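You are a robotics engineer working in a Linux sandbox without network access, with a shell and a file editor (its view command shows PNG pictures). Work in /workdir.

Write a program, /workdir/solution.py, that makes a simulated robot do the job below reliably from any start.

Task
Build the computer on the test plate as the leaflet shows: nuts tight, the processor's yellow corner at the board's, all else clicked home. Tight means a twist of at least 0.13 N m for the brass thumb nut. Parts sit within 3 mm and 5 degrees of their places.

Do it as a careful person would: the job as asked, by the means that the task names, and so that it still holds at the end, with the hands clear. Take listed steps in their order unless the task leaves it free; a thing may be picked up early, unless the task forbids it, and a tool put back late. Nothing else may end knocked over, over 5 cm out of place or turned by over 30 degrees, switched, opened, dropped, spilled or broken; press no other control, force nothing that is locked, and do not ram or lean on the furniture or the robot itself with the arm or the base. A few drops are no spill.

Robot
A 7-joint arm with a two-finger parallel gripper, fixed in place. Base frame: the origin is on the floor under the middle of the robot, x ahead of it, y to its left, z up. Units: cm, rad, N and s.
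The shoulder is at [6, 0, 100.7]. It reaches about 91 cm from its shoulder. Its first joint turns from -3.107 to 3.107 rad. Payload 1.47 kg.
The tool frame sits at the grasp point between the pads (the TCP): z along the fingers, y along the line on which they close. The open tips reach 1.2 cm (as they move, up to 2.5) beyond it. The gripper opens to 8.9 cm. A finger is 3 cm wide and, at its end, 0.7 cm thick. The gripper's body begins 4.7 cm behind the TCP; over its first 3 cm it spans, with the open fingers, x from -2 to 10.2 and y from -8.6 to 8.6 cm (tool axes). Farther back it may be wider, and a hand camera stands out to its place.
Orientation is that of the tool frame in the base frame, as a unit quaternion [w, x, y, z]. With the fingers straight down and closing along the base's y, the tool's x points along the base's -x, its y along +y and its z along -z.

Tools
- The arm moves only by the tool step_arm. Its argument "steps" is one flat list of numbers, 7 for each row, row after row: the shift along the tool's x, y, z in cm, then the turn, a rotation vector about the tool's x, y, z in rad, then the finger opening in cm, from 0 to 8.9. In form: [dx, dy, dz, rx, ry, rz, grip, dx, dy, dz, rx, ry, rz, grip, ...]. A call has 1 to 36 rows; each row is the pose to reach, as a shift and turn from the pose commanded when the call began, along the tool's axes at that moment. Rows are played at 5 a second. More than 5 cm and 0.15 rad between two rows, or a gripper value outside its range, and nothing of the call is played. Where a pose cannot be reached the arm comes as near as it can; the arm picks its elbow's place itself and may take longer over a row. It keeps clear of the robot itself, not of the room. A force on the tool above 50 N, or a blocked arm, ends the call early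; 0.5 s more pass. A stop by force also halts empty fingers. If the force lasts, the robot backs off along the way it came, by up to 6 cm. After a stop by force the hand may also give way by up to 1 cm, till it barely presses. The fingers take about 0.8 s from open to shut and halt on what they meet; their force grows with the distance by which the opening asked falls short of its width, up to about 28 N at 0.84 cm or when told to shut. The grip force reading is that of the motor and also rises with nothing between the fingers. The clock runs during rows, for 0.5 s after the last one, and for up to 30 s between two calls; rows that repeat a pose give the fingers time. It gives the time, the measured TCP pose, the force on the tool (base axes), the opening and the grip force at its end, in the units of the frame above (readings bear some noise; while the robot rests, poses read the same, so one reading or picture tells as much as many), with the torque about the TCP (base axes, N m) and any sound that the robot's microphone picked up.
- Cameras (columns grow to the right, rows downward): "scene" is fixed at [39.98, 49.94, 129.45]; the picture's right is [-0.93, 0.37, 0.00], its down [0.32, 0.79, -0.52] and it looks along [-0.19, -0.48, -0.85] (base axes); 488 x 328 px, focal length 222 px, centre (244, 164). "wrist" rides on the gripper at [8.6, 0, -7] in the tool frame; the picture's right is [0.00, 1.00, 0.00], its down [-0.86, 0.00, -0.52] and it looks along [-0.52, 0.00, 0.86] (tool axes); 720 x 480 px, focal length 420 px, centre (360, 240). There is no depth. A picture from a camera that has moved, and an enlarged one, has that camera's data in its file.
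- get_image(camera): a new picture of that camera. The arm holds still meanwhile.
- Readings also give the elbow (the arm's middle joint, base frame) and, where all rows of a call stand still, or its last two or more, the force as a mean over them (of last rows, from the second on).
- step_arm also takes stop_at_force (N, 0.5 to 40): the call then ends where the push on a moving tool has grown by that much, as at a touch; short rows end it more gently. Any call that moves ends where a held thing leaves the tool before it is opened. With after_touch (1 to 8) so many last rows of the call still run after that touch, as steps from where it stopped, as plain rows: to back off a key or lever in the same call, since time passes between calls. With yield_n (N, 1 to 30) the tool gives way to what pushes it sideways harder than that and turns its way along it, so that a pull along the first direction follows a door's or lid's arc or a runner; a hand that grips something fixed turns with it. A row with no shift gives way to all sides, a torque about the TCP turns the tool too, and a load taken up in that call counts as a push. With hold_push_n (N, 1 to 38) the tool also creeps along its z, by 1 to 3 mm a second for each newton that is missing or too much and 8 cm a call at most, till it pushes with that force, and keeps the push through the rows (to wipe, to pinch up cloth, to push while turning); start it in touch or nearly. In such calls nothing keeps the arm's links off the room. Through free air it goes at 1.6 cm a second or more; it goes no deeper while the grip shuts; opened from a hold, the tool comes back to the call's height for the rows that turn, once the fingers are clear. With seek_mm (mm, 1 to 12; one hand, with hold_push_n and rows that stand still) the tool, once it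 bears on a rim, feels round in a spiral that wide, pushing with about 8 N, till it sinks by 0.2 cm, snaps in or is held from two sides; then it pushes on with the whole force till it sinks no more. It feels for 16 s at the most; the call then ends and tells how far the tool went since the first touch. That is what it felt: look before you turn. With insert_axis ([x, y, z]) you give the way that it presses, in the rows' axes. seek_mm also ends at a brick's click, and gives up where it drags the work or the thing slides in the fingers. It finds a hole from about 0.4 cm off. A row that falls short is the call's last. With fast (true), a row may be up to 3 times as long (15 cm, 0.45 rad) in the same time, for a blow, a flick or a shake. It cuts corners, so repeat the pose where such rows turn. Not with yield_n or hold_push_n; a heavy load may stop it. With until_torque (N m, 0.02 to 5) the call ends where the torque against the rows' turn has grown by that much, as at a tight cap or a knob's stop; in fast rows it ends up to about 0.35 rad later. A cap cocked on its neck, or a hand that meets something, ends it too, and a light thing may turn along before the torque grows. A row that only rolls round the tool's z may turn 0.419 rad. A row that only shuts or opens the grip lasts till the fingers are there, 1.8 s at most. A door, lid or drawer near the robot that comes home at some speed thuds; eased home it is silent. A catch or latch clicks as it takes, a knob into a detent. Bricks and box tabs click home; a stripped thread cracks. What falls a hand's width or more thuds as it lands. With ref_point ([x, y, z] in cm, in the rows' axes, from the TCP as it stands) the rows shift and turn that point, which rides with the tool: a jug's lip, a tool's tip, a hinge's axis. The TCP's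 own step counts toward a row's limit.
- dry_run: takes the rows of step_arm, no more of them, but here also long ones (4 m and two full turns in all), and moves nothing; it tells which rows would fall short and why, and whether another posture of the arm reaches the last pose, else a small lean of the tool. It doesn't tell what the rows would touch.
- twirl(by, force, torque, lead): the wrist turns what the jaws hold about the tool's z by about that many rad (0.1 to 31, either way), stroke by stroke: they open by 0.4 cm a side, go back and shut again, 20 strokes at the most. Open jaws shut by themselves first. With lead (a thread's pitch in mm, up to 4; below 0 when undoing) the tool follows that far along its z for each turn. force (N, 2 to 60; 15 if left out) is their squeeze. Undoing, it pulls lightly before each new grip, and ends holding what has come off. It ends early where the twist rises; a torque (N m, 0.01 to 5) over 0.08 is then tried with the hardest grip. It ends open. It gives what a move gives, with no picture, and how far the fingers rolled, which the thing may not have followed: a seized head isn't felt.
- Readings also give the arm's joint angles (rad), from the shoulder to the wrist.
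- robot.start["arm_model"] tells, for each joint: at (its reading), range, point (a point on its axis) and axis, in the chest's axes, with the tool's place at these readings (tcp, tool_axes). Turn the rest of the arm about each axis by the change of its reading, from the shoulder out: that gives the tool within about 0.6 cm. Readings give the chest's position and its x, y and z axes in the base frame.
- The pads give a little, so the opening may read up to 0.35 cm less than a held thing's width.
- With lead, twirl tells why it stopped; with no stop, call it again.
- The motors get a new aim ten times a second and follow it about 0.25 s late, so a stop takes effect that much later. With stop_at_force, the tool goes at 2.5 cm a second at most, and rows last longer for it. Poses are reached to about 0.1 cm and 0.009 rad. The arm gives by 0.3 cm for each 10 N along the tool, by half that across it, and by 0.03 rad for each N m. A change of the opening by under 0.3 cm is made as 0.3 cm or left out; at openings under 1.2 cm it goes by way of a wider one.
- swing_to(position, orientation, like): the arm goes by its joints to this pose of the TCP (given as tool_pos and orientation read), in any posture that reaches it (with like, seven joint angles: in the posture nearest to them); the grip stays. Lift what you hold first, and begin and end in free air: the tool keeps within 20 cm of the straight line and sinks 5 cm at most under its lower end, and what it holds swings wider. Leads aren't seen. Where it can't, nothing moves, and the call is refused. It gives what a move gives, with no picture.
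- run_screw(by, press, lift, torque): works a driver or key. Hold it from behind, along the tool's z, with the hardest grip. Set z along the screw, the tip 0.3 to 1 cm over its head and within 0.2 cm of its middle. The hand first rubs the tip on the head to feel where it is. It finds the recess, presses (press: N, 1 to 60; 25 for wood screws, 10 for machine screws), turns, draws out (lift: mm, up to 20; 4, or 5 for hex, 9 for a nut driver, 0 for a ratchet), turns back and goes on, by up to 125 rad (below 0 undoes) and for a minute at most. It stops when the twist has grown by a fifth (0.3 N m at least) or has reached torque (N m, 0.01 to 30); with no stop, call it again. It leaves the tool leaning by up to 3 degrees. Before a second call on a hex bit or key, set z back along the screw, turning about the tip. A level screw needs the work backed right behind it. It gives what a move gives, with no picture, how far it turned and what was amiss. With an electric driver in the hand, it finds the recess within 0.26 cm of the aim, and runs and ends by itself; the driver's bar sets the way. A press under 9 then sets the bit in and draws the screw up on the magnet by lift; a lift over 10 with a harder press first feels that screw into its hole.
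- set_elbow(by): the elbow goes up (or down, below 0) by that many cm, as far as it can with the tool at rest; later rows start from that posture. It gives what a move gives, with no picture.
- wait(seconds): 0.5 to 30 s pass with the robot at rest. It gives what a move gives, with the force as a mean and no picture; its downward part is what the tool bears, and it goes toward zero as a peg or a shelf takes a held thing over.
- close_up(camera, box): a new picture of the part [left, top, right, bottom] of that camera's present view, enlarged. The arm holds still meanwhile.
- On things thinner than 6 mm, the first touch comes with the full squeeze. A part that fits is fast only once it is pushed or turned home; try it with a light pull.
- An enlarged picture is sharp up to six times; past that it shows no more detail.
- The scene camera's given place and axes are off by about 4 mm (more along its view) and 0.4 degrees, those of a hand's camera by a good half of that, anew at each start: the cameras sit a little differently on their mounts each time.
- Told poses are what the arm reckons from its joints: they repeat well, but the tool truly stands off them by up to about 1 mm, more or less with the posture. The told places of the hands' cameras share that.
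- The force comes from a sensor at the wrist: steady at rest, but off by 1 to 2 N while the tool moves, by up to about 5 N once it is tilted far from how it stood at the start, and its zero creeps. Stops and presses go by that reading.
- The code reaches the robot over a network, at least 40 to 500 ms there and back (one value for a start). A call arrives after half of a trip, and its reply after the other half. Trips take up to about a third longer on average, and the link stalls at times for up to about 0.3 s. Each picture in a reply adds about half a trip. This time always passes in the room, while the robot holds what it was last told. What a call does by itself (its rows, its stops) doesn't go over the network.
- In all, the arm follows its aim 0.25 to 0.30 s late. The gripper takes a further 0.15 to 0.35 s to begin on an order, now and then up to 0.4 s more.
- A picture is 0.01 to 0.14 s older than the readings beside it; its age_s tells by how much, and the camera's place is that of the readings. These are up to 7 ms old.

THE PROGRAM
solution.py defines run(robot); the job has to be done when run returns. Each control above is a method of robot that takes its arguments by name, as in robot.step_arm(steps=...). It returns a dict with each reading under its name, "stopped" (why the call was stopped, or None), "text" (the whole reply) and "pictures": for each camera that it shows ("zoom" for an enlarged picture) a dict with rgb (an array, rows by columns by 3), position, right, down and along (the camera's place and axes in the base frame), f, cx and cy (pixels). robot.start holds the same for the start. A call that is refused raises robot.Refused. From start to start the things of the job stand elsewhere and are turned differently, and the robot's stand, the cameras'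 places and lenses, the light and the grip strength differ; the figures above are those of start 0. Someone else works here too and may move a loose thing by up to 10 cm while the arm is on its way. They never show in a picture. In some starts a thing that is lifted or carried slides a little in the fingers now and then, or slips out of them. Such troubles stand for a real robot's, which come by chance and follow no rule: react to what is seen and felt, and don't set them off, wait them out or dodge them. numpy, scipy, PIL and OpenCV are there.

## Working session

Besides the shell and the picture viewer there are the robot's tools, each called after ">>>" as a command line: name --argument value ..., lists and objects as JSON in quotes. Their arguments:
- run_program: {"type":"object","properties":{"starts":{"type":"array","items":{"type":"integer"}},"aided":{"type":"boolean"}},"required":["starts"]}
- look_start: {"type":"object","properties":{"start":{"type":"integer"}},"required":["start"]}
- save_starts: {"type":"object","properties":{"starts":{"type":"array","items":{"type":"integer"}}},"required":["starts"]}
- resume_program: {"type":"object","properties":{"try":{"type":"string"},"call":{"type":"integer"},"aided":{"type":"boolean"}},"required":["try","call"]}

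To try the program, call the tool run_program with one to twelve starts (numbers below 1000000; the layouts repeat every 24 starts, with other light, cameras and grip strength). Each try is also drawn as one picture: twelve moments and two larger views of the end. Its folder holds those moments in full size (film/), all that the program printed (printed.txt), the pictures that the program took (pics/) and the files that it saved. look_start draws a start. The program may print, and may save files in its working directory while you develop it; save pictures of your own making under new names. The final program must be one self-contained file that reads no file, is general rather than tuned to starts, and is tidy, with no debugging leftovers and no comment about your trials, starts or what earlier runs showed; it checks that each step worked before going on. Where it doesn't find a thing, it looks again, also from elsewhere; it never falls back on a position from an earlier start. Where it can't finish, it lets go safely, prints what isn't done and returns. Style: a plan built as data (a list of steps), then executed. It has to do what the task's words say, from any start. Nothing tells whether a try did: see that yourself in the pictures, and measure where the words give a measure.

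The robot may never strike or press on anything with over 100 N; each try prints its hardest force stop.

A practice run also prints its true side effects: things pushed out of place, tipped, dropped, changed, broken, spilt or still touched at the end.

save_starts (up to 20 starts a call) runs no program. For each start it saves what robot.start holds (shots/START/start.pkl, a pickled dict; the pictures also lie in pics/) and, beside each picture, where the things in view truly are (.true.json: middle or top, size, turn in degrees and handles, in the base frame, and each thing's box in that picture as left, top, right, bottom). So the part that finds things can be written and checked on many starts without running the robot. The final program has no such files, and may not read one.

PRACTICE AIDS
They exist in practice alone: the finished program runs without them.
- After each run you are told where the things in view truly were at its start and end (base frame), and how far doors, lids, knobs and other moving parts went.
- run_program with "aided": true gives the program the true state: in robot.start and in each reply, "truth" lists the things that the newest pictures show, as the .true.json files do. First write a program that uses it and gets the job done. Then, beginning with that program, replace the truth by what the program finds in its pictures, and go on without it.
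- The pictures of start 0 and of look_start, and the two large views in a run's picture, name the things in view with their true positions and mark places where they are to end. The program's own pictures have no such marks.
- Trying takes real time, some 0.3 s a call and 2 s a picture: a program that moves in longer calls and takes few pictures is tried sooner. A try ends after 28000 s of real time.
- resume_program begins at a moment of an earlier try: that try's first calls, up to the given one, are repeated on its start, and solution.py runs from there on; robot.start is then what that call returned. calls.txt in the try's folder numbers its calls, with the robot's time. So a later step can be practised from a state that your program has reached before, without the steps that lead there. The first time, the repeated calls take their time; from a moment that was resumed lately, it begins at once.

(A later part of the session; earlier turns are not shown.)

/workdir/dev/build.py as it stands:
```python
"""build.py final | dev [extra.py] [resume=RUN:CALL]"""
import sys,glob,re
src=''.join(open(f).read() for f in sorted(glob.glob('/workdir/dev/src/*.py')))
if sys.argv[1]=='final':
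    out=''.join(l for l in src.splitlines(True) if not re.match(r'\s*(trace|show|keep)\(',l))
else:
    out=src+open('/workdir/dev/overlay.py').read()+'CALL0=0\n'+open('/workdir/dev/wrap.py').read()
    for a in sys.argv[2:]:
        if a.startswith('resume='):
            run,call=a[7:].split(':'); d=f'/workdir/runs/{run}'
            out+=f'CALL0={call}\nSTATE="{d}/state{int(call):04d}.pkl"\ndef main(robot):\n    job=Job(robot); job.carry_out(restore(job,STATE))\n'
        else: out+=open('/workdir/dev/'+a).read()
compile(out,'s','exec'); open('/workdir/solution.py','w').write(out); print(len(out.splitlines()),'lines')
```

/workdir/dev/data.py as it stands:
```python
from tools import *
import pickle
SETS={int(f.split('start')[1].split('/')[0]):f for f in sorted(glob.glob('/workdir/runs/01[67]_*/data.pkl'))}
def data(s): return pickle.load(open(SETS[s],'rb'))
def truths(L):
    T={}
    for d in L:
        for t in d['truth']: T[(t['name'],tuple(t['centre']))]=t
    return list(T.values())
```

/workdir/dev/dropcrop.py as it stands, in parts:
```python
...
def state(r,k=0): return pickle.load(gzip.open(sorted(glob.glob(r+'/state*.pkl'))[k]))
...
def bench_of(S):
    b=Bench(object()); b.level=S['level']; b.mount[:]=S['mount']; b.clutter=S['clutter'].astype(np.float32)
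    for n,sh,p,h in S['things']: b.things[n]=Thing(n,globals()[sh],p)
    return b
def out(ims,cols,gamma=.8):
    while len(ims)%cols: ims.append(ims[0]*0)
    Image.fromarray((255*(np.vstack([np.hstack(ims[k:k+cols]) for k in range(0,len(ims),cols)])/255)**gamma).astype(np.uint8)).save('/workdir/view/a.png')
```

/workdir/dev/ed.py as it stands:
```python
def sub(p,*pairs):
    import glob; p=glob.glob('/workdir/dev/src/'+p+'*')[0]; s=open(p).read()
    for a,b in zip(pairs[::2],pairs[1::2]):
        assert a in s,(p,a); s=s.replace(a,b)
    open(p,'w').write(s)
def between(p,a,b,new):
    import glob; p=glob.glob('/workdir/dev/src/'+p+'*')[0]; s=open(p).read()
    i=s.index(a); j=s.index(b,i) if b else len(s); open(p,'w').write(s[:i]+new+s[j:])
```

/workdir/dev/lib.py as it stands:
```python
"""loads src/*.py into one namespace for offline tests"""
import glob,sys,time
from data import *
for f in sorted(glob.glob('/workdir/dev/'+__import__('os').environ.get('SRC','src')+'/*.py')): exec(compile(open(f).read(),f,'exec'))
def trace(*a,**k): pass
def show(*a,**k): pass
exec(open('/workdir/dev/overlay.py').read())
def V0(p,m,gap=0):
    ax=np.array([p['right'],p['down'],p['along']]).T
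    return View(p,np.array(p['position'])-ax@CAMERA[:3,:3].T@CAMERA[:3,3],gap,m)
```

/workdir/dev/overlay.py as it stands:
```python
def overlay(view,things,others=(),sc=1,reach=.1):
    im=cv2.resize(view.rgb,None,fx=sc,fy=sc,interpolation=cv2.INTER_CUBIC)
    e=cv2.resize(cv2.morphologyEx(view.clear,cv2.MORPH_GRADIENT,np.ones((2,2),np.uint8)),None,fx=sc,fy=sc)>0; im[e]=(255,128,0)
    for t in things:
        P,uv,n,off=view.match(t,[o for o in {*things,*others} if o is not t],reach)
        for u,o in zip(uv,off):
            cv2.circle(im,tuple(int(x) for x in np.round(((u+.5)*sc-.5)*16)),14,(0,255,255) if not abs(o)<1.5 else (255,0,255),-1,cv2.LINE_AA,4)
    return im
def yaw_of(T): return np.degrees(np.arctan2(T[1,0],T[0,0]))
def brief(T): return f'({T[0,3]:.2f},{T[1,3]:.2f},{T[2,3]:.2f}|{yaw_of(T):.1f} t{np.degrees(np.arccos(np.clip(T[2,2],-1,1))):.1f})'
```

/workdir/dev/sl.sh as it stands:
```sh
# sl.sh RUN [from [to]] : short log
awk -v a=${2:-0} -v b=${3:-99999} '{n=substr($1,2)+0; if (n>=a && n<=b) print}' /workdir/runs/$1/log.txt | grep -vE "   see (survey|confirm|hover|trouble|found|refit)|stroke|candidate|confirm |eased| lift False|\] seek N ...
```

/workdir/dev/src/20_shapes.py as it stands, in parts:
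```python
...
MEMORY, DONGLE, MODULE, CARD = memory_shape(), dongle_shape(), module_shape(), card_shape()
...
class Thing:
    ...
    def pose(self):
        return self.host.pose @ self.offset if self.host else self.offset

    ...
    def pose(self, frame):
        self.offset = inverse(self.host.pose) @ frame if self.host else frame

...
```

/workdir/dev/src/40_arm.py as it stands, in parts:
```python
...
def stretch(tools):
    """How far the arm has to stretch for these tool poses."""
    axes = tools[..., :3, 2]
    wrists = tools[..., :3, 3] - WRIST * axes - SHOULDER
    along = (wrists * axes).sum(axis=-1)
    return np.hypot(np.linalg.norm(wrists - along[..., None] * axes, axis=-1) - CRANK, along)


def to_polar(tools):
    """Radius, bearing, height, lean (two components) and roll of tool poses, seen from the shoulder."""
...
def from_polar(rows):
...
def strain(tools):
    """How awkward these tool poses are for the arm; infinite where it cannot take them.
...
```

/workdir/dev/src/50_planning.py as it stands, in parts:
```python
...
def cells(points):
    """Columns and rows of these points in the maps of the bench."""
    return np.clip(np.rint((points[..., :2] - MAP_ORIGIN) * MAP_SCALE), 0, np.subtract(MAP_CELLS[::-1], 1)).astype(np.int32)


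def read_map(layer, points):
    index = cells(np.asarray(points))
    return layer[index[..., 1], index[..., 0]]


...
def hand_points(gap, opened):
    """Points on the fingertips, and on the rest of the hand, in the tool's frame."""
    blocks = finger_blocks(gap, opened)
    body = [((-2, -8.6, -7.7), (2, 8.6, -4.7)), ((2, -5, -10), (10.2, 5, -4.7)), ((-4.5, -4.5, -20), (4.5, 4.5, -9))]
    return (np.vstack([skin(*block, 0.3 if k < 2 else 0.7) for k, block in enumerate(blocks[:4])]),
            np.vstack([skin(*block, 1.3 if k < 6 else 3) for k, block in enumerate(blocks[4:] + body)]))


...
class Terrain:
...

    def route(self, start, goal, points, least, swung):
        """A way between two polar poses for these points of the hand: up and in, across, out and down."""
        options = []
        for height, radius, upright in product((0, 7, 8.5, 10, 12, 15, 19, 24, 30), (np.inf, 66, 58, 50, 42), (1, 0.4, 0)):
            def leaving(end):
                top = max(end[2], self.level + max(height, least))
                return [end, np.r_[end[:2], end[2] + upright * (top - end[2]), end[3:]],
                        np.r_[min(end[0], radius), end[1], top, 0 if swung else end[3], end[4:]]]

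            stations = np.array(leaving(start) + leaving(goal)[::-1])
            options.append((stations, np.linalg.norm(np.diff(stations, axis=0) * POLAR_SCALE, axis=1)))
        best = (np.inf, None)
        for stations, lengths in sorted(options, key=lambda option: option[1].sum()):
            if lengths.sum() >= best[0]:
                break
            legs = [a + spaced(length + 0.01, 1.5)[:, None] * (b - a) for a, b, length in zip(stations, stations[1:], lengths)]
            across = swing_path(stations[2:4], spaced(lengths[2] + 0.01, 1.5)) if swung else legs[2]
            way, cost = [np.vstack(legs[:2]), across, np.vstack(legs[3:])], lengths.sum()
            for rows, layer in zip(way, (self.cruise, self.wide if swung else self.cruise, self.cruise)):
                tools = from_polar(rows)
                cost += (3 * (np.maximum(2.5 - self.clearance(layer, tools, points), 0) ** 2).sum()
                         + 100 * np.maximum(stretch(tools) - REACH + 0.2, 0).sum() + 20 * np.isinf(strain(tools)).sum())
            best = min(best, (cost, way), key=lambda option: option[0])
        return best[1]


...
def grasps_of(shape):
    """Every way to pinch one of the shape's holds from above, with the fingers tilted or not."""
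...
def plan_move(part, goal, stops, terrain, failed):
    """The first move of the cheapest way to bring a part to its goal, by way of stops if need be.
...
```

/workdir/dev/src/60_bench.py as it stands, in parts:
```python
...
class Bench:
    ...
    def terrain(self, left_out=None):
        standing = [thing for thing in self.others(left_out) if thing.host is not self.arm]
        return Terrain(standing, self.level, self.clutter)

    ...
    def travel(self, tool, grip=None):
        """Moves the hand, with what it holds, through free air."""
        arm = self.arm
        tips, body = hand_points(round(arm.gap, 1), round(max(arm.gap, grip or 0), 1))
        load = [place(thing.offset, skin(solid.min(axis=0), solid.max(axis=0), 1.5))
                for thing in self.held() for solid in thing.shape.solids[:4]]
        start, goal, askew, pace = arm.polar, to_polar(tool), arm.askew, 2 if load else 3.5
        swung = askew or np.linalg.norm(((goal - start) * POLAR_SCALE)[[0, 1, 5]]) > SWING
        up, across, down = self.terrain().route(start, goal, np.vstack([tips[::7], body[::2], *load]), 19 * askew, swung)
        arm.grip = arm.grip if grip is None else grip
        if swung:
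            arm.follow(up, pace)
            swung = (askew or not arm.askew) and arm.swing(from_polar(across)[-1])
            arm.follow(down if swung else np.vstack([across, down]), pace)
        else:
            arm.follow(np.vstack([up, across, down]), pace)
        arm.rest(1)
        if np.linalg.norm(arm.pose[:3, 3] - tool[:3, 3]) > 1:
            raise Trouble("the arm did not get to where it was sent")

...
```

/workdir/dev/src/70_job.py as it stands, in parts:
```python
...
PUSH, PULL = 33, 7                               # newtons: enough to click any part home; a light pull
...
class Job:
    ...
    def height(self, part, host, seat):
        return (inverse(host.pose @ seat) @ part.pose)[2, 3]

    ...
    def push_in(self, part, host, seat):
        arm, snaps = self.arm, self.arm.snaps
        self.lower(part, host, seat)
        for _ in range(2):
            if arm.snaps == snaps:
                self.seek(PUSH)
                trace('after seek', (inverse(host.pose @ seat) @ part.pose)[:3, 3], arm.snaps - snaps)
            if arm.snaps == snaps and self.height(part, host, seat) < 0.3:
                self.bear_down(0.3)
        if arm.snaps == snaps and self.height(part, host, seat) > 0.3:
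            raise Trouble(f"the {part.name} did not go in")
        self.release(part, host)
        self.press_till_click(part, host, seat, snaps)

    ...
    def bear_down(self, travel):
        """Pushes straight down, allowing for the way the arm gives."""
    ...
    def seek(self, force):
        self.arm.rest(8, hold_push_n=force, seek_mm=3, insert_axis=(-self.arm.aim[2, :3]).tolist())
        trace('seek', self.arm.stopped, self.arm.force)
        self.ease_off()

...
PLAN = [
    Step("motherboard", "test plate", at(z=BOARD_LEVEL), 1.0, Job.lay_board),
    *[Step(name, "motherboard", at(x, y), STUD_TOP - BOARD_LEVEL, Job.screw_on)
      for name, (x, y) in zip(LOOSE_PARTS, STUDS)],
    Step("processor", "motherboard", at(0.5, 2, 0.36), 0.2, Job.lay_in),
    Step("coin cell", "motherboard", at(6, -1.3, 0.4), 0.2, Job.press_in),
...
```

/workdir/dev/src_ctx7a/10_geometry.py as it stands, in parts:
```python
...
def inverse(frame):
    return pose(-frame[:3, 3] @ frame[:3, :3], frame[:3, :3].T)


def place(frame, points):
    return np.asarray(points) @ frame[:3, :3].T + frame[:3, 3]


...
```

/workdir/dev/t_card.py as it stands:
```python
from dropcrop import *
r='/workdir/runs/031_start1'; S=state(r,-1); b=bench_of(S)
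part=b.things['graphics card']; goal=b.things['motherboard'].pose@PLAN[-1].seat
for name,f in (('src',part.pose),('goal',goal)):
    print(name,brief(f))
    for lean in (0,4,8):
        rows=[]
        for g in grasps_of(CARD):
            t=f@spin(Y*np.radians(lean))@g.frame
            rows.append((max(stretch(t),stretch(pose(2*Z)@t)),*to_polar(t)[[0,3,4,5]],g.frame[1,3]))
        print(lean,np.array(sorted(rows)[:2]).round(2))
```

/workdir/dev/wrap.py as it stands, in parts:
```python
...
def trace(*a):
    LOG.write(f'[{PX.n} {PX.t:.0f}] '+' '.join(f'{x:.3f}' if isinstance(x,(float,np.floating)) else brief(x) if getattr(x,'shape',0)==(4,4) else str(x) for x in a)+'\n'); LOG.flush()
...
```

>>> resume_program --try "031_start1" --call 846 --aided true

```text
start 1: the program ran to its end; ended at 1724 s after 39 calls; force stops 0; side effects: none; picture: runs/034_start1/film.png
truly, at the start (base frame, cm): test plate middle [68.6, 28.5, 75.5], turned -173.0 degrees; motherboard middle [65.1, 54.8, 78.1], turned -102.0 degrees; processor middle [66.5, -4.0, 76.0], turned -90.0 degrees; brass thumb nut middle [49.7, 36.7, 75.0], turned 106.0 degrees; brass thumb nut middle [52.1, 26.0, 75.0], turned -48.0 degrees; brass thumb nut middle [50.8, 21.2, 75.0], turned -175.0 degrees; brass thumb nut middle [52.1, 16.1, 75.0], turned 38.0 degrees; coin cell middle [72.5, -3.9, 76.0], turned -90.0 degrees; heat sink middle [56.5, 6.7, 75.5], turned 38.0 degrees; processor fan middle [56.4, -11.1, 74.7], turned -60.0 degrees; red memory module middle [65.7, 7.0, 76.4], turned -90.0 degrees; red memory module middle [69.7, 7.0, 76.4], turned -90.0 degrees; yellow power module middle [72.3, -10.0, 74.9], turned -63.0 degrees; blue graphics card middle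 [77.7, 7.1, 77.7], turned -180.0 degrees
truly, at the end (base frame, cm): test plate middle [68.2, 28.4, 75.5], turned -173.0 degrees; motherboard middle [68.3, 28.4, 77.6], turned -173.0 degrees; brass thumb nut middle [59.8, 18.8, 77.2], turned -150.0 degrees; brass thumb nut middle [78.7, 21.1, 77.2], turned -117.0 degrees; brass thumb nut middle [76.6, 37.9, 77.2], turned 64.0 degrees; coin cell middle [62.2, 29.0, 76.8], turned -83.0 degrees; heat sink middle [68.0, 26.4, 78.5], turned 7.0 degrees; processor fan middle [68.0, 26.4, 80.4], turned -83.0 degrees; red memory module middle [67.5, 35.2, 78.0], turned -173.0 degrees; red memory module middle [67.8, 32.7, 78.0], turned -173.0 degrees; yellow power module middle [59.4, 25.9, 78.6], turned -173.0 degrees; purple licence dongle middle [62.7, 23.0, 78.7], turned -173.0 degrees; blue graphics card middle [75.2, 28.1, 79.3], turned -173.0 degrees; parts holder middle [72.0, 3.9, 75.3], turned -90.0 degrees; leaflet middle [100.8, 29.5, 87.3], turned -94.0 degrees; board rest middle [65.1, 54.8, 75.2], turned -102.0 degrees
end 1723.7
```

```bash
cd /workdir/dev; sh sl.sh 034_start1; tail -22 ../runs/034_start1/mycalls.txt | sed -E 's/ q=\[[^]]*\]//; s/, .insert_axis[^}]*//' | cut -c1-190
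```

```text
[846 0] STATE 846 13
[850 1640] refit graphics card 0.849
[850 1640] plan graphics card to 0 cost 2.349 2.342 ahead 0.000 direct 4.691
[850 1640] move [72.07  0.1  81.21  0.07 -0.01  1.48] [74.86  0.39 82.92  0.07 -0.02  1.33] 1.000 True 0.000 False
[854 1646] refit graphics card 0.762
[858 1654] grip 0.960 1.000 [ 0.01  0.08 -0.04] [0.31 0.06 0.29]
[864 1664] held graphics card 1.561 [ 0.02  0.   -0.07] [-0.26 -2.51 -1.13] 0.960 [1.51 1.56 1.52 1.48 0.62 0.59]
[866 1666] held graphics card 1.526 [ 0.02 -0.   -0.07] [ 0.98 -6.91 -2.55] 0.960 [1.48 1.53 1.47 1.43 0.54 0.49]
[869 1672] lowered True [ 0.01 -0.02  0.13] [0.5  0.02 0.79]
[872 1691] after seek [ 0.07 -0.03  0.  ] 0
[873 1695] pushed False [-5.7 -4.7 22.6] 0
[876 1710]    ! ['out of reach, approached as far as the arm can: row 8 (row 8: the arm is stretched; short by 0.0 cm and 0.0 ra', 'the tool went since the first touch: [
[878 1712]    ! ['out of reach, approached as far as the arm can: row 1 (row 1: the arm is stretched; short by 0.3 cm and 0.0 ra']
[878 1712] after seek [-0.06 -0.06 -0.07] 1
[883 1720] refit graphics card 0.628
[883 1720] SEATED graphics card 0.628 [ 0.01 -0.03 -0.  ] [-0. -0.  0.] 1
[883 1720] STATE 883 14
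[885 1724] END cpu 4.075 pics 5 MB 225
861 1660.3 swing_to n=0 {} p=[67.09, 25.02, 93.12] F=[0.1, 0.3, -1.0] T=[0.01, 0.08, 0.01] g=0.96/27.5 []
862 1662.7 step_arm n=8 {} p=[74.2, 27.97, 85.45] F=[0.2, 0.2, -0.6] T=[0.0, 0.08, 0.02] g=0.96/27.5 []
863 1663.6 step_arm n=1 {} p=[74.19, 27.95, 85.46] F=[0.34, 0.13, -0.59] T=[-0.01, 0.11, 0.02] g=0.96/28.3 []
865 1665.5 step_arm n=3 {} p=[74.94, 28.13, 84.34] F=[0.4, 0.1, -0.7] T=[0.02, 0.12, 0.01] g=0.96/28.1 []
867 1667.4 step_arm n=3 {'stop_at_force': 4} p=[74.87, 28.06, 83.76] F=[0.5, 0.1, -0.6] T=[0.01, 0.13, 0.02] g=0.96/28.1 []
868 1670.5 step_arm n=16 {'stop_at_force': 3} p=[74.9, 28.09, 82.97] F=[0.5, 0.1, 0.9] T=[0.02, 0.12, 0.0] g=0.96/27.6 ["stopped in row 12: the force on the tool changed by as much as was as
869 1671.7 step_arm n=2 {} p=[74.9, 28.09, 82.97] F=[0.5, 0.02, 0.79] T=[0.01, 0.12, 0.0] g=0.96/27.9 []
870 1689.0 step_arm n=8 {'hold_push_n': 33, 'seek_mm': 3} p=[74.77, 28.1, 82.83] F=[1.97, -1.54, 7.14] T=[-0.14, -0.01, -0.24] g=0.99/27.9 ['the tool went since the first touch: [-0.16, 0.01
871 1690.2 step_arm n=2 {} p=[74.77, 28.1, 82.82] F=[0.84, -1.86, 9.48] T=[-0.12, -0.02, -0.25] g=0.99/28.2 []
872 1691.3 step_arm n=2 {} p=[74.78, 28.09, 82.83] F=[1.3, -1.6, 7.3] T=[-0.07, -0.03, -0.26] g=0.99/27.8 []
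873 1695.0 step_arm n=15 {'stop_at_force': 33} p=[74.8, 28.17, 82.7] F=[-5.7, -4.7, 22.6] T=[-0.32, 0.21, -0.32] g=0.99/27.6 []
874 1696.2 step_arm n=2 {} p=[74.8, 28.17, 82.7] F=[-5.59, -4.79, 22.61] T=[-0.3, 0.21, -0.31] g=0.99/28.2 []
875 1697.6 step_arm n=3 {} p=[74.8, 28.16, 82.7] F=[-2.4, -2.6, 16.7] T=[-0.24, 0.06, -0.31] g=0.99/28.0 []
876 1710.3 step_arm n=8 {'hold_push_n': 33, 'seek_mm': 3} p=[75.04, 28.15, 82.78] F=[5.85, 0.12, 7.35] T=[-0.43, 0.13, -0.42] g=0.99/27.5 ['out of reach, approached as far as the arm can: ro
877 1711.4 step_arm n=2 {} p=[75.04, 28.15, 82.78] F=[9.55, 1.79, 7.14] T=[-0.38, 0.15, -0.42] g=0.99/28.0 []
878 1712.4 step_arm n=2 {} p=[75.04, 28.15, 82.78] F=[9.5, 1.8, 6.6] T=[-0.38, 0.13, -0.42] g=0.99/28.0 ['out of reach, approached as far as the arm can: row 1 (row 1: the arm is stretched; 
879 1714.5 step_arm n=2 {} p=[75.04, 28.16, 82.78] F=[1.56, 0.57, 0.12] T=[0.02, 0.1, 0.01] g=2.01/0.0 []
880 1716.3 step_arm n=5 {} p=[74.65, 28.07, 83.95] F=[4.6, 0.1, -3.0] T=[-0.04, 0.04, -0.06] g=2.08/1.5 []
881 1719.2 step_arm n=8 {} p=[73.46, 27.42, 88.13] F=[0.2, 0.2, 0.2] T=[-0.02, 0.08, 0.01] g=4.96/0.0 []
882 1720.2 step_arm n=1 {} p=[73.47, 27.43, 88.15] F=[0.26, 0.2, 0.01] T=[-0.02, 0.1, 0.02] g=4.96/0.0 []
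884 1722.8 step_arm n=5 {} p=[70.63, 26.31, 98.19] F=[0.0, 0.0, 0.1] T=[0.02, 0.06, 0.02] g=4.96/0.0 []
885 1723.7 step_arm n=1 {} p=[70.68, 26.34, 98.12] F=[0.29, 0.19, 0.17] T=[-0.02, 0.09, 0.01] g=4.96/0.0 []
```

```bash
cd /workdir/dev; grep -E "^(868|873|876|878) " ../runs/034_start1/mycalls.txt | sed -E 's/.* p=(\[[^]]*\]).* q=(\[[^]]*\]).*/\1 \2/'; cat >> t_card.py <<'EOF'
import lib
for g in sorted(grasps_of(CARD),key=lambda g:stretch(goal@g.frame))[:60:6]:
    t=goal@g.frame; print('%.2f %.2f'%(stretch(t),stretch(pose(Z)@t)),to_polar(t).round(2),g.frame[:3,3].round(1),g.cost)
EOF
python3 t_card.py | tail -10
```

```text
[74.9, 28.09, 82.97] [ 0.35  1.18  0.07  0.64 -0.    1.22 -1.34]
[74.8, 28.17, 82.7] [ 0.35  1.14  0.07  0.72 -0.02  1.17 -1.33]
[75.04, 28.15, 82.78] [ 0.35  1.26  0.08  0.48 -0.02  1.31 -1.34]
[75.04, 28.15, 82.78] [ 0.35  1.32  0.08  0.36 -0.02  1.36 -1.34]
65.04 65.05 [74.71  0.38 83.27  0.77 -0.18  1.34] [0.4 0.7 6.6] 0.2903225806451612
65.05 65.06 [75.04  0.4  83.27  0.76 -0.2   1.32] [ 0.4 -0.7  6.6] 0.7103225806451612
65.06 65.07 [74.39  0.36 83.51  0.77 -0.17  1.35] [0.4 2.1 6.9] 1.343076923076923
65.07 65.09 [74.71  0.38 83.17  0.68 -0.16 -1.81] [0.4 0.7 6.5] 0.0
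65.08 65.11 [74.73  0.38 83.57  0.68 -0.16  1.33] [0.4 0.7 6.9] 0.923076923076923
65.11 65.16 [74.41  0.36 83.2   0.6  -0.13  1.35] [0.4 2.1 6.6] 0.42
65.12 65.15 [75.07  0.4  83.58  0.68 -0.18 -1.83] [ 0.4 -0.7  6.9] 1.343076923076923
65.13 65.09 [75.    0.4  83.35  0.93 -0.24  1.32] [ 0.4 -0.5  6.7] 1.343076923076923
65.17 65.21 [74.73  0.38 83.35  0.6  -0.14  1.33] [0.4 0.6 6.7] 0.2903225806451612
65.24 65.30 [74.42  0.36 83.21  0.52 -0.11 -1.79] [0.4 2.  6.6] 0.42
```

```bash
cd /workdir/dev; cat > e35.py <<'EOF'
from ed import *
sub('70','''            if arm.snaps == snaps:
                self.seek(PUSH)
                trace('after seek', (inverse(host.pose @ seat) @ part.pose)[:3, 3], arm.snaps - snaps)
            if arm.snaps == snaps and self.height(part, host, seat) < 0.3:
                self.bear_down(0.3)
''','''            if arm.snaps == snaps and self.height(part, host, seat) < 0.3:
                self.bear_down(0.5)
            if arm.snaps == snaps:
                self.seek(PUSH)
                trace('after seek', (inverse(host.pose @ seat) @ part.pose)[:3, 3], arm.snaps - snaps)
''')
EOF
python3 e35.py; python3 build.py dev resume=031_start1:846
```

```text
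1844 lines
```

>>> resume_program --try "031_start1" --call 846 --aided true

```text
start 1: the program ran to its end; ended at 1689 s after 33 calls; force stops 0; side effects: none; picture: runs/035_start1/film.png
truly, at the start (base frame, cm): test plate middle [68.6, 28.5, 75.5], turned -173.0 degrees; motherboard middle [65.1, 54.8, 78.1], turned -102.0 degrees; processor middle [66.5, -4.0, 76.0], turned -90.0 degrees; brass thumb nut middle [49.7, 36.7, 75.0], turned 106.0 degrees; brass thumb nut middle [52.1, 26.0, 75.0], turned -48.0 degrees; brass thumb nut middle [50.8, 21.2, 75.0], turned -175.0 degrees; brass thumb nut middle [52.1, 16.1, 75.0], turned 38.0 degrees; coin cell middle [72.5, -3.9, 76.0], turned -90.0 degrees; heat sink middle [56.5, 6.7, 75.5], turned 38.0 degrees; processor fan middle [56.4, -11.1, 74.7], turned -60.0 degrees; red memory module middle [65.7, 7.0, 76.4], turned -90.0 degrees; red memory module middle [69.7, 7.0, 76.4], turned -90.0 degrees; yellow power module middle [72.3, -10.0, 74.9], turned -63.0 degrees; blue graphics card middle [77.7, 7.1, 77.7], turned -180.0 degrees
truly, at the end (base frame, cm): test plate middle [68.4, 28.4, 75.5], turned -173.0 degrees; motherboard middle [68.5, 28.5, 77.6], turned -173.0 degrees; brass thumb nut middle [60.0, 18.8, 77.2], turned -150.0 degrees; brass thumb nut middle [78.9, 21.1, 77.2], turned -117.0 degrees; coin cell middle [62.4, 29.1, 76.8], turned -83.0 degrees; heat sink middle [68.2, 26.5, 78.5], turned 7.0 degrees; processor fan middle [68.2, 26.5, 80.4], turned -82.0 degrees; red memory module middle [67.7, 35.3, 78.0], turned -173.0 degrees; red memory module middle [68.0, 32.8, 78.0], turned -173.0 degrees; yellow power module middle [59.7, 26.0, 78.6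], turned -173.0 degrees; purple licence dongle middle [63.0, 23.0, 78.7], turned -173.0 degrees; blue graphics card middle [75.4, 28.1, 79.3], turned -173.0 degrees; leaflet middle [100.8, 29.5, 87.3], turned -94.0 degrees; parts holder middle [72.0, 3.9, 75.3], turned -90.0 degrees; board rest middle [65.1, 54.8, 75.2], turned -102.0 degrees
truly, parts that move: spares box inner wall turns from 90 (shut) to 0 (open) degrees: 0 at the start, 0 to 0 on the way, 0 at the end
end 1689.3
```

```bash
cd /workdir/dev; cat > last.sh <<'EOF'
# last.sh FROM TO : calls of the newest run
d=$(ls -d /workdir/runs/* | tail -1); awk -v a=$1 -v b=$2 '$1>=a && $1<=b' $d/mycalls.txt | sed -E 's/ q=\[[^]]*\]//; s/, .insert_axis[^}]*//; s/step_arm //; s/stop_at_force/F/' | cut -c1-${W:-150}
EOF
sh sl.sh 035_start1 866; sh last.sh 867 880
```

```text
[866 1666] held graphics card 1.458 [ 0.02  0.01 -0.04] [-1.11 -1.19 -2.19] 0.960 [1.42 1.46 1.41 0.94 0.53 0.48]
[869 1672] lowered True [-0.01  0.03  0.18] [0.91 0.73 0.63]
[870 1676]    ! ['heard: snap']
[870 1676] pushed True [-3.8 -0.7 17.6] 1
[877 1686] refit graphics card 0.641
[877 1686] SEATED graphics card 0.641 [ 0.   -0.02 -0.  ] [-0. -0.  0.] 1
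[877 1686] STATE 877 14
[879 1689] END cpu 3.892 pics 5 MB 225
867 1667.4 n=3 {'F': 4} p=[74.88, 28.2, 83.65] F=[0.3, 0.0, -0.5] T=[0.02, 0.1, 0.02] g=0.96/27.4 []
868 1670.5 n=15 {'F': 3} p=[74.93, 28.21, 82.99] F=[0.4, 0.0, 1.2] T=[0.02, 0.11, 0.02] g=0.96/28.1 ["stopped in row 12: the force on the tool changed
869 1671.6 n=2 {} p=[74.93, 28.16, 83.0] F=[0.91, 0.73, 0.63] T=[0.11, 0.07, 0.02] g=0.96/28.3 []
870 1675.5 n=16 {'F': 33} p=[75.02, 28.22, 82.84] F=[-3.8, -0.7, 17.6] T=[-0.17, 0.58, 0.0] g=0.99/28.0 ['heard: snap']
871 1676.7 n=2 {} p=[75.03, 28.22, 82.84] F=[-3.54, -0.63, 17.53] T=[-0.17, 0.57, 0.0] g=0.99/28.2 []
872 1678.0 n=3 {} p=[75.02, 28.22, 82.84] F=[3.4, 2.6, 11.7] T=[-0.14, 0.47, -0.01] g=0.99/28.1 []
873 1680.4 n=2 {} p=[75.02, 28.22, 82.84] F=[1.6, 0.69, 0.08] T=[0.02, 0.08, 0.01] g=2.01/0.1 []
874 1682.1 n=5 {} p=[74.89, 28.19, 83.93] F=[0.4, 0.1, 0.1] T=[0.01, 0.11, 0.01] g=2.01/0.1 []
875 1685.0 n=9 {} p=[73.77, 27.49, 87.91] F=[0.1, 0.1, 0.2] T=[0.0, 0.06, 0.02] g=4.99/0.0 []
876 1686.0 n=1 {} p=[73.76, 27.47, 87.88] F=[0.34, 0.17, 0.16] T=[-0.01, 0.09, 0.02] g=4.99/0.1 []
878 1688.4 n=5 {} p=[71.55, 26.61, 97.96] F=[0.3, 0.0, 0.1] T=[0.02, 0.08, 0.02] g=4.99/0.1 []
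879 1689.3 n=1 {} p=[71.56, 26.62, 97.92] F=[0.35, 0.08, 0.0] T=[0.0, 0.08, 0.01] g=4.99/0.0 []
```

```bash
cd /workdir/dev; cat > e36.py <<'EOF'
from ed import *
sub('50','''    def route(self, start, goal, points, least, swung):
        """A way between two polar poses for these points of the hand: up and in, across, out and down."""''',
'''    def route(self, start, goal, points, least, swung, laden):
        """A way between two polar poses for these points of the hand: up and in, across, out and down.

        A laden hand keeps over bare bench rather than over other things."""''',
'(np.inf, 66, 58, 50, 42), (1, 0.4, 0))','(np.inf, 66, 58, 50, 46, 42, 36), (1, 0.4, 0))',
'''+ 20 * np.isinf(strain(tools)).sum())''','''+ 20 * np.isinf(strain(tools)).sum()
                         + 5 * laden * (read_map(self.wide, tools[:, :3, 3]) > self.level + 2.1).sum())''')
sub('60','''        up, across, down = self.terrain().route(start, goal, np.vstack([tips[::7], body[::2], *load]), 19 * askew, swung)
''','''        points = np.vstack([tips[::7], body[::2], *load])
        up, across, down = self.terrain().route(start, goal, points, 19 * askew, swung, bool(load))
''')
EOF
python3 e36.py; python3 build.py dev; cat > t_route.py <<'EOF'
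from dropcrop import *
ims=[]
for s in (4,7,9,5):
    r=f'/workdir/runs/031_start{s}'; S=state(r,5); b=bench_of(S); T=b.terrain()
    im=np.uint8(np.clip((np.maximum(T.fine,T.clutter)-b.level)*40,0,255)); im=cv2.cvtColor(im,cv2.COLOR_GRAY2RGB)
    for name,col in (('processor',(0,255,0)),('coin cell',(255,255,0)),('dongle',(255,0,255))):
        part=b.things[name]; step=[x for x in PLAN if x.part==name][0]; goal=b.things['motherboard'].pose@step.seat
        m=plan_move(part,goal,[],b.terrain(part),[]); tips,body=hand_points(3.,3.)
        load=place(inverse(m.grasp.frame),part.shape.outline); t0=time.time()
        way=b.terrain(part).route(to_polar(pose(1.3*Z)@m.source@m.grasp.frame),to_polar(pose(2.2*Z)@m.target@m.grasp.frame),np.vstack([tips[::7],body[::2],load]),0,True,True)
        P=from_polar(np.vstack(way))[:,:3,3]; print(s,name,'%.1fs'%(time.time()-t0),'top',P[:,2].max()-b.level)
        cv2.polylines(im,[cells(P)],False,col,3)
    ims.append(cv2.resize(im[750:1600,350:950],None,fx=.5,fy=.5)[::-1])
out(ims,4,1)
EOF
python3 t_route.py
```

```text
1844 lines
4 processor 0.5s top 10.0
4 coin cell 0.5s top 8.500000000000014
4 dongle 0.6s top 12.0
7 processor 0.5s top 10.0
7 coin cell 0.5s top 10.028454786981953
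7 dongle 0.5s top 15.064798084026904
9 processor 0.5s top 12.686138438841454
9 coin cell 0.5s top 12.058523577081473
9 dongle 0.5s top 15.020459478104456
5 processor 0.5s top 10.000000000000014
5 coin cell 0.5s top 10.000000000000014
5 dongle 0.5s top 12.0
```

View /workdir/view/a.png

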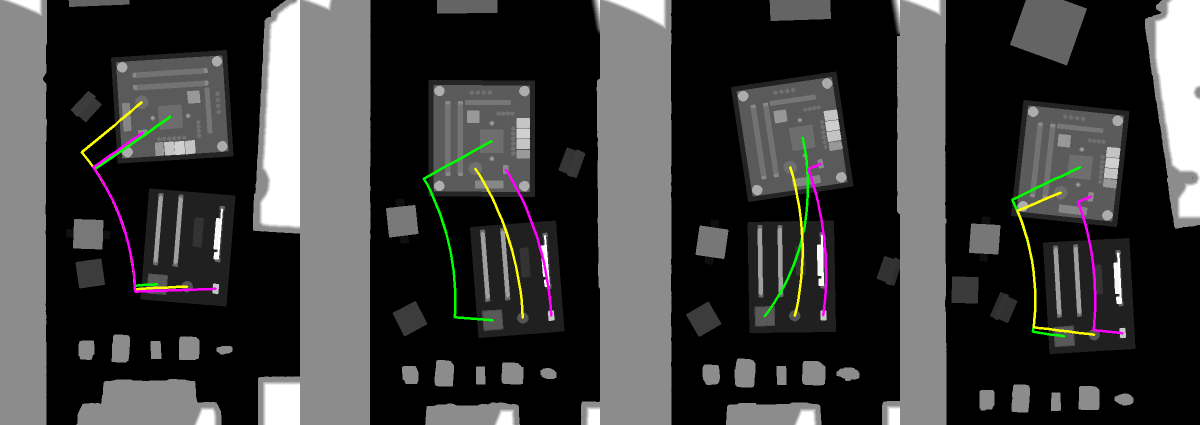

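```bash
cd /workdir/dev; cat > e37.py <<'EOF'
from ed import *
sub('50','''    def route(self, start, goal, points, least, swung, laden):
        """A way between two polar poses for these points of the hand: up and in, across, out and down.

        A laden hand keeps over bare bench rather than over other things."""''',
'''    def route(self, start, goal, points, least, swung):
        """A way between two polar poses for these points of the hand: up and in, across, out and down."""''',
'(np.inf, 66, 58, 50, 46, 42, 36), (1, 0.4, 0))','(np.inf, 66, 58, 50, 42), (1, 0.4, 0))',
'''+ 20 * np.isinf(strain(tools)).sum()
                         + 5 * laden * (read_map(self.wide, tools[:, :3, 3]) > self.level + 2.1).sum())''','''+ 20 * np.isinf(strain(tools)).sum())''')
sub('60','19 * askew, swung, bool(load))','19 * askew, swung)')
EOF
python3 e37.py; python3 build.py dev; rm -rf src_ctx8a; cp -r src src_ctx8a
```

```text
1841 lines
```

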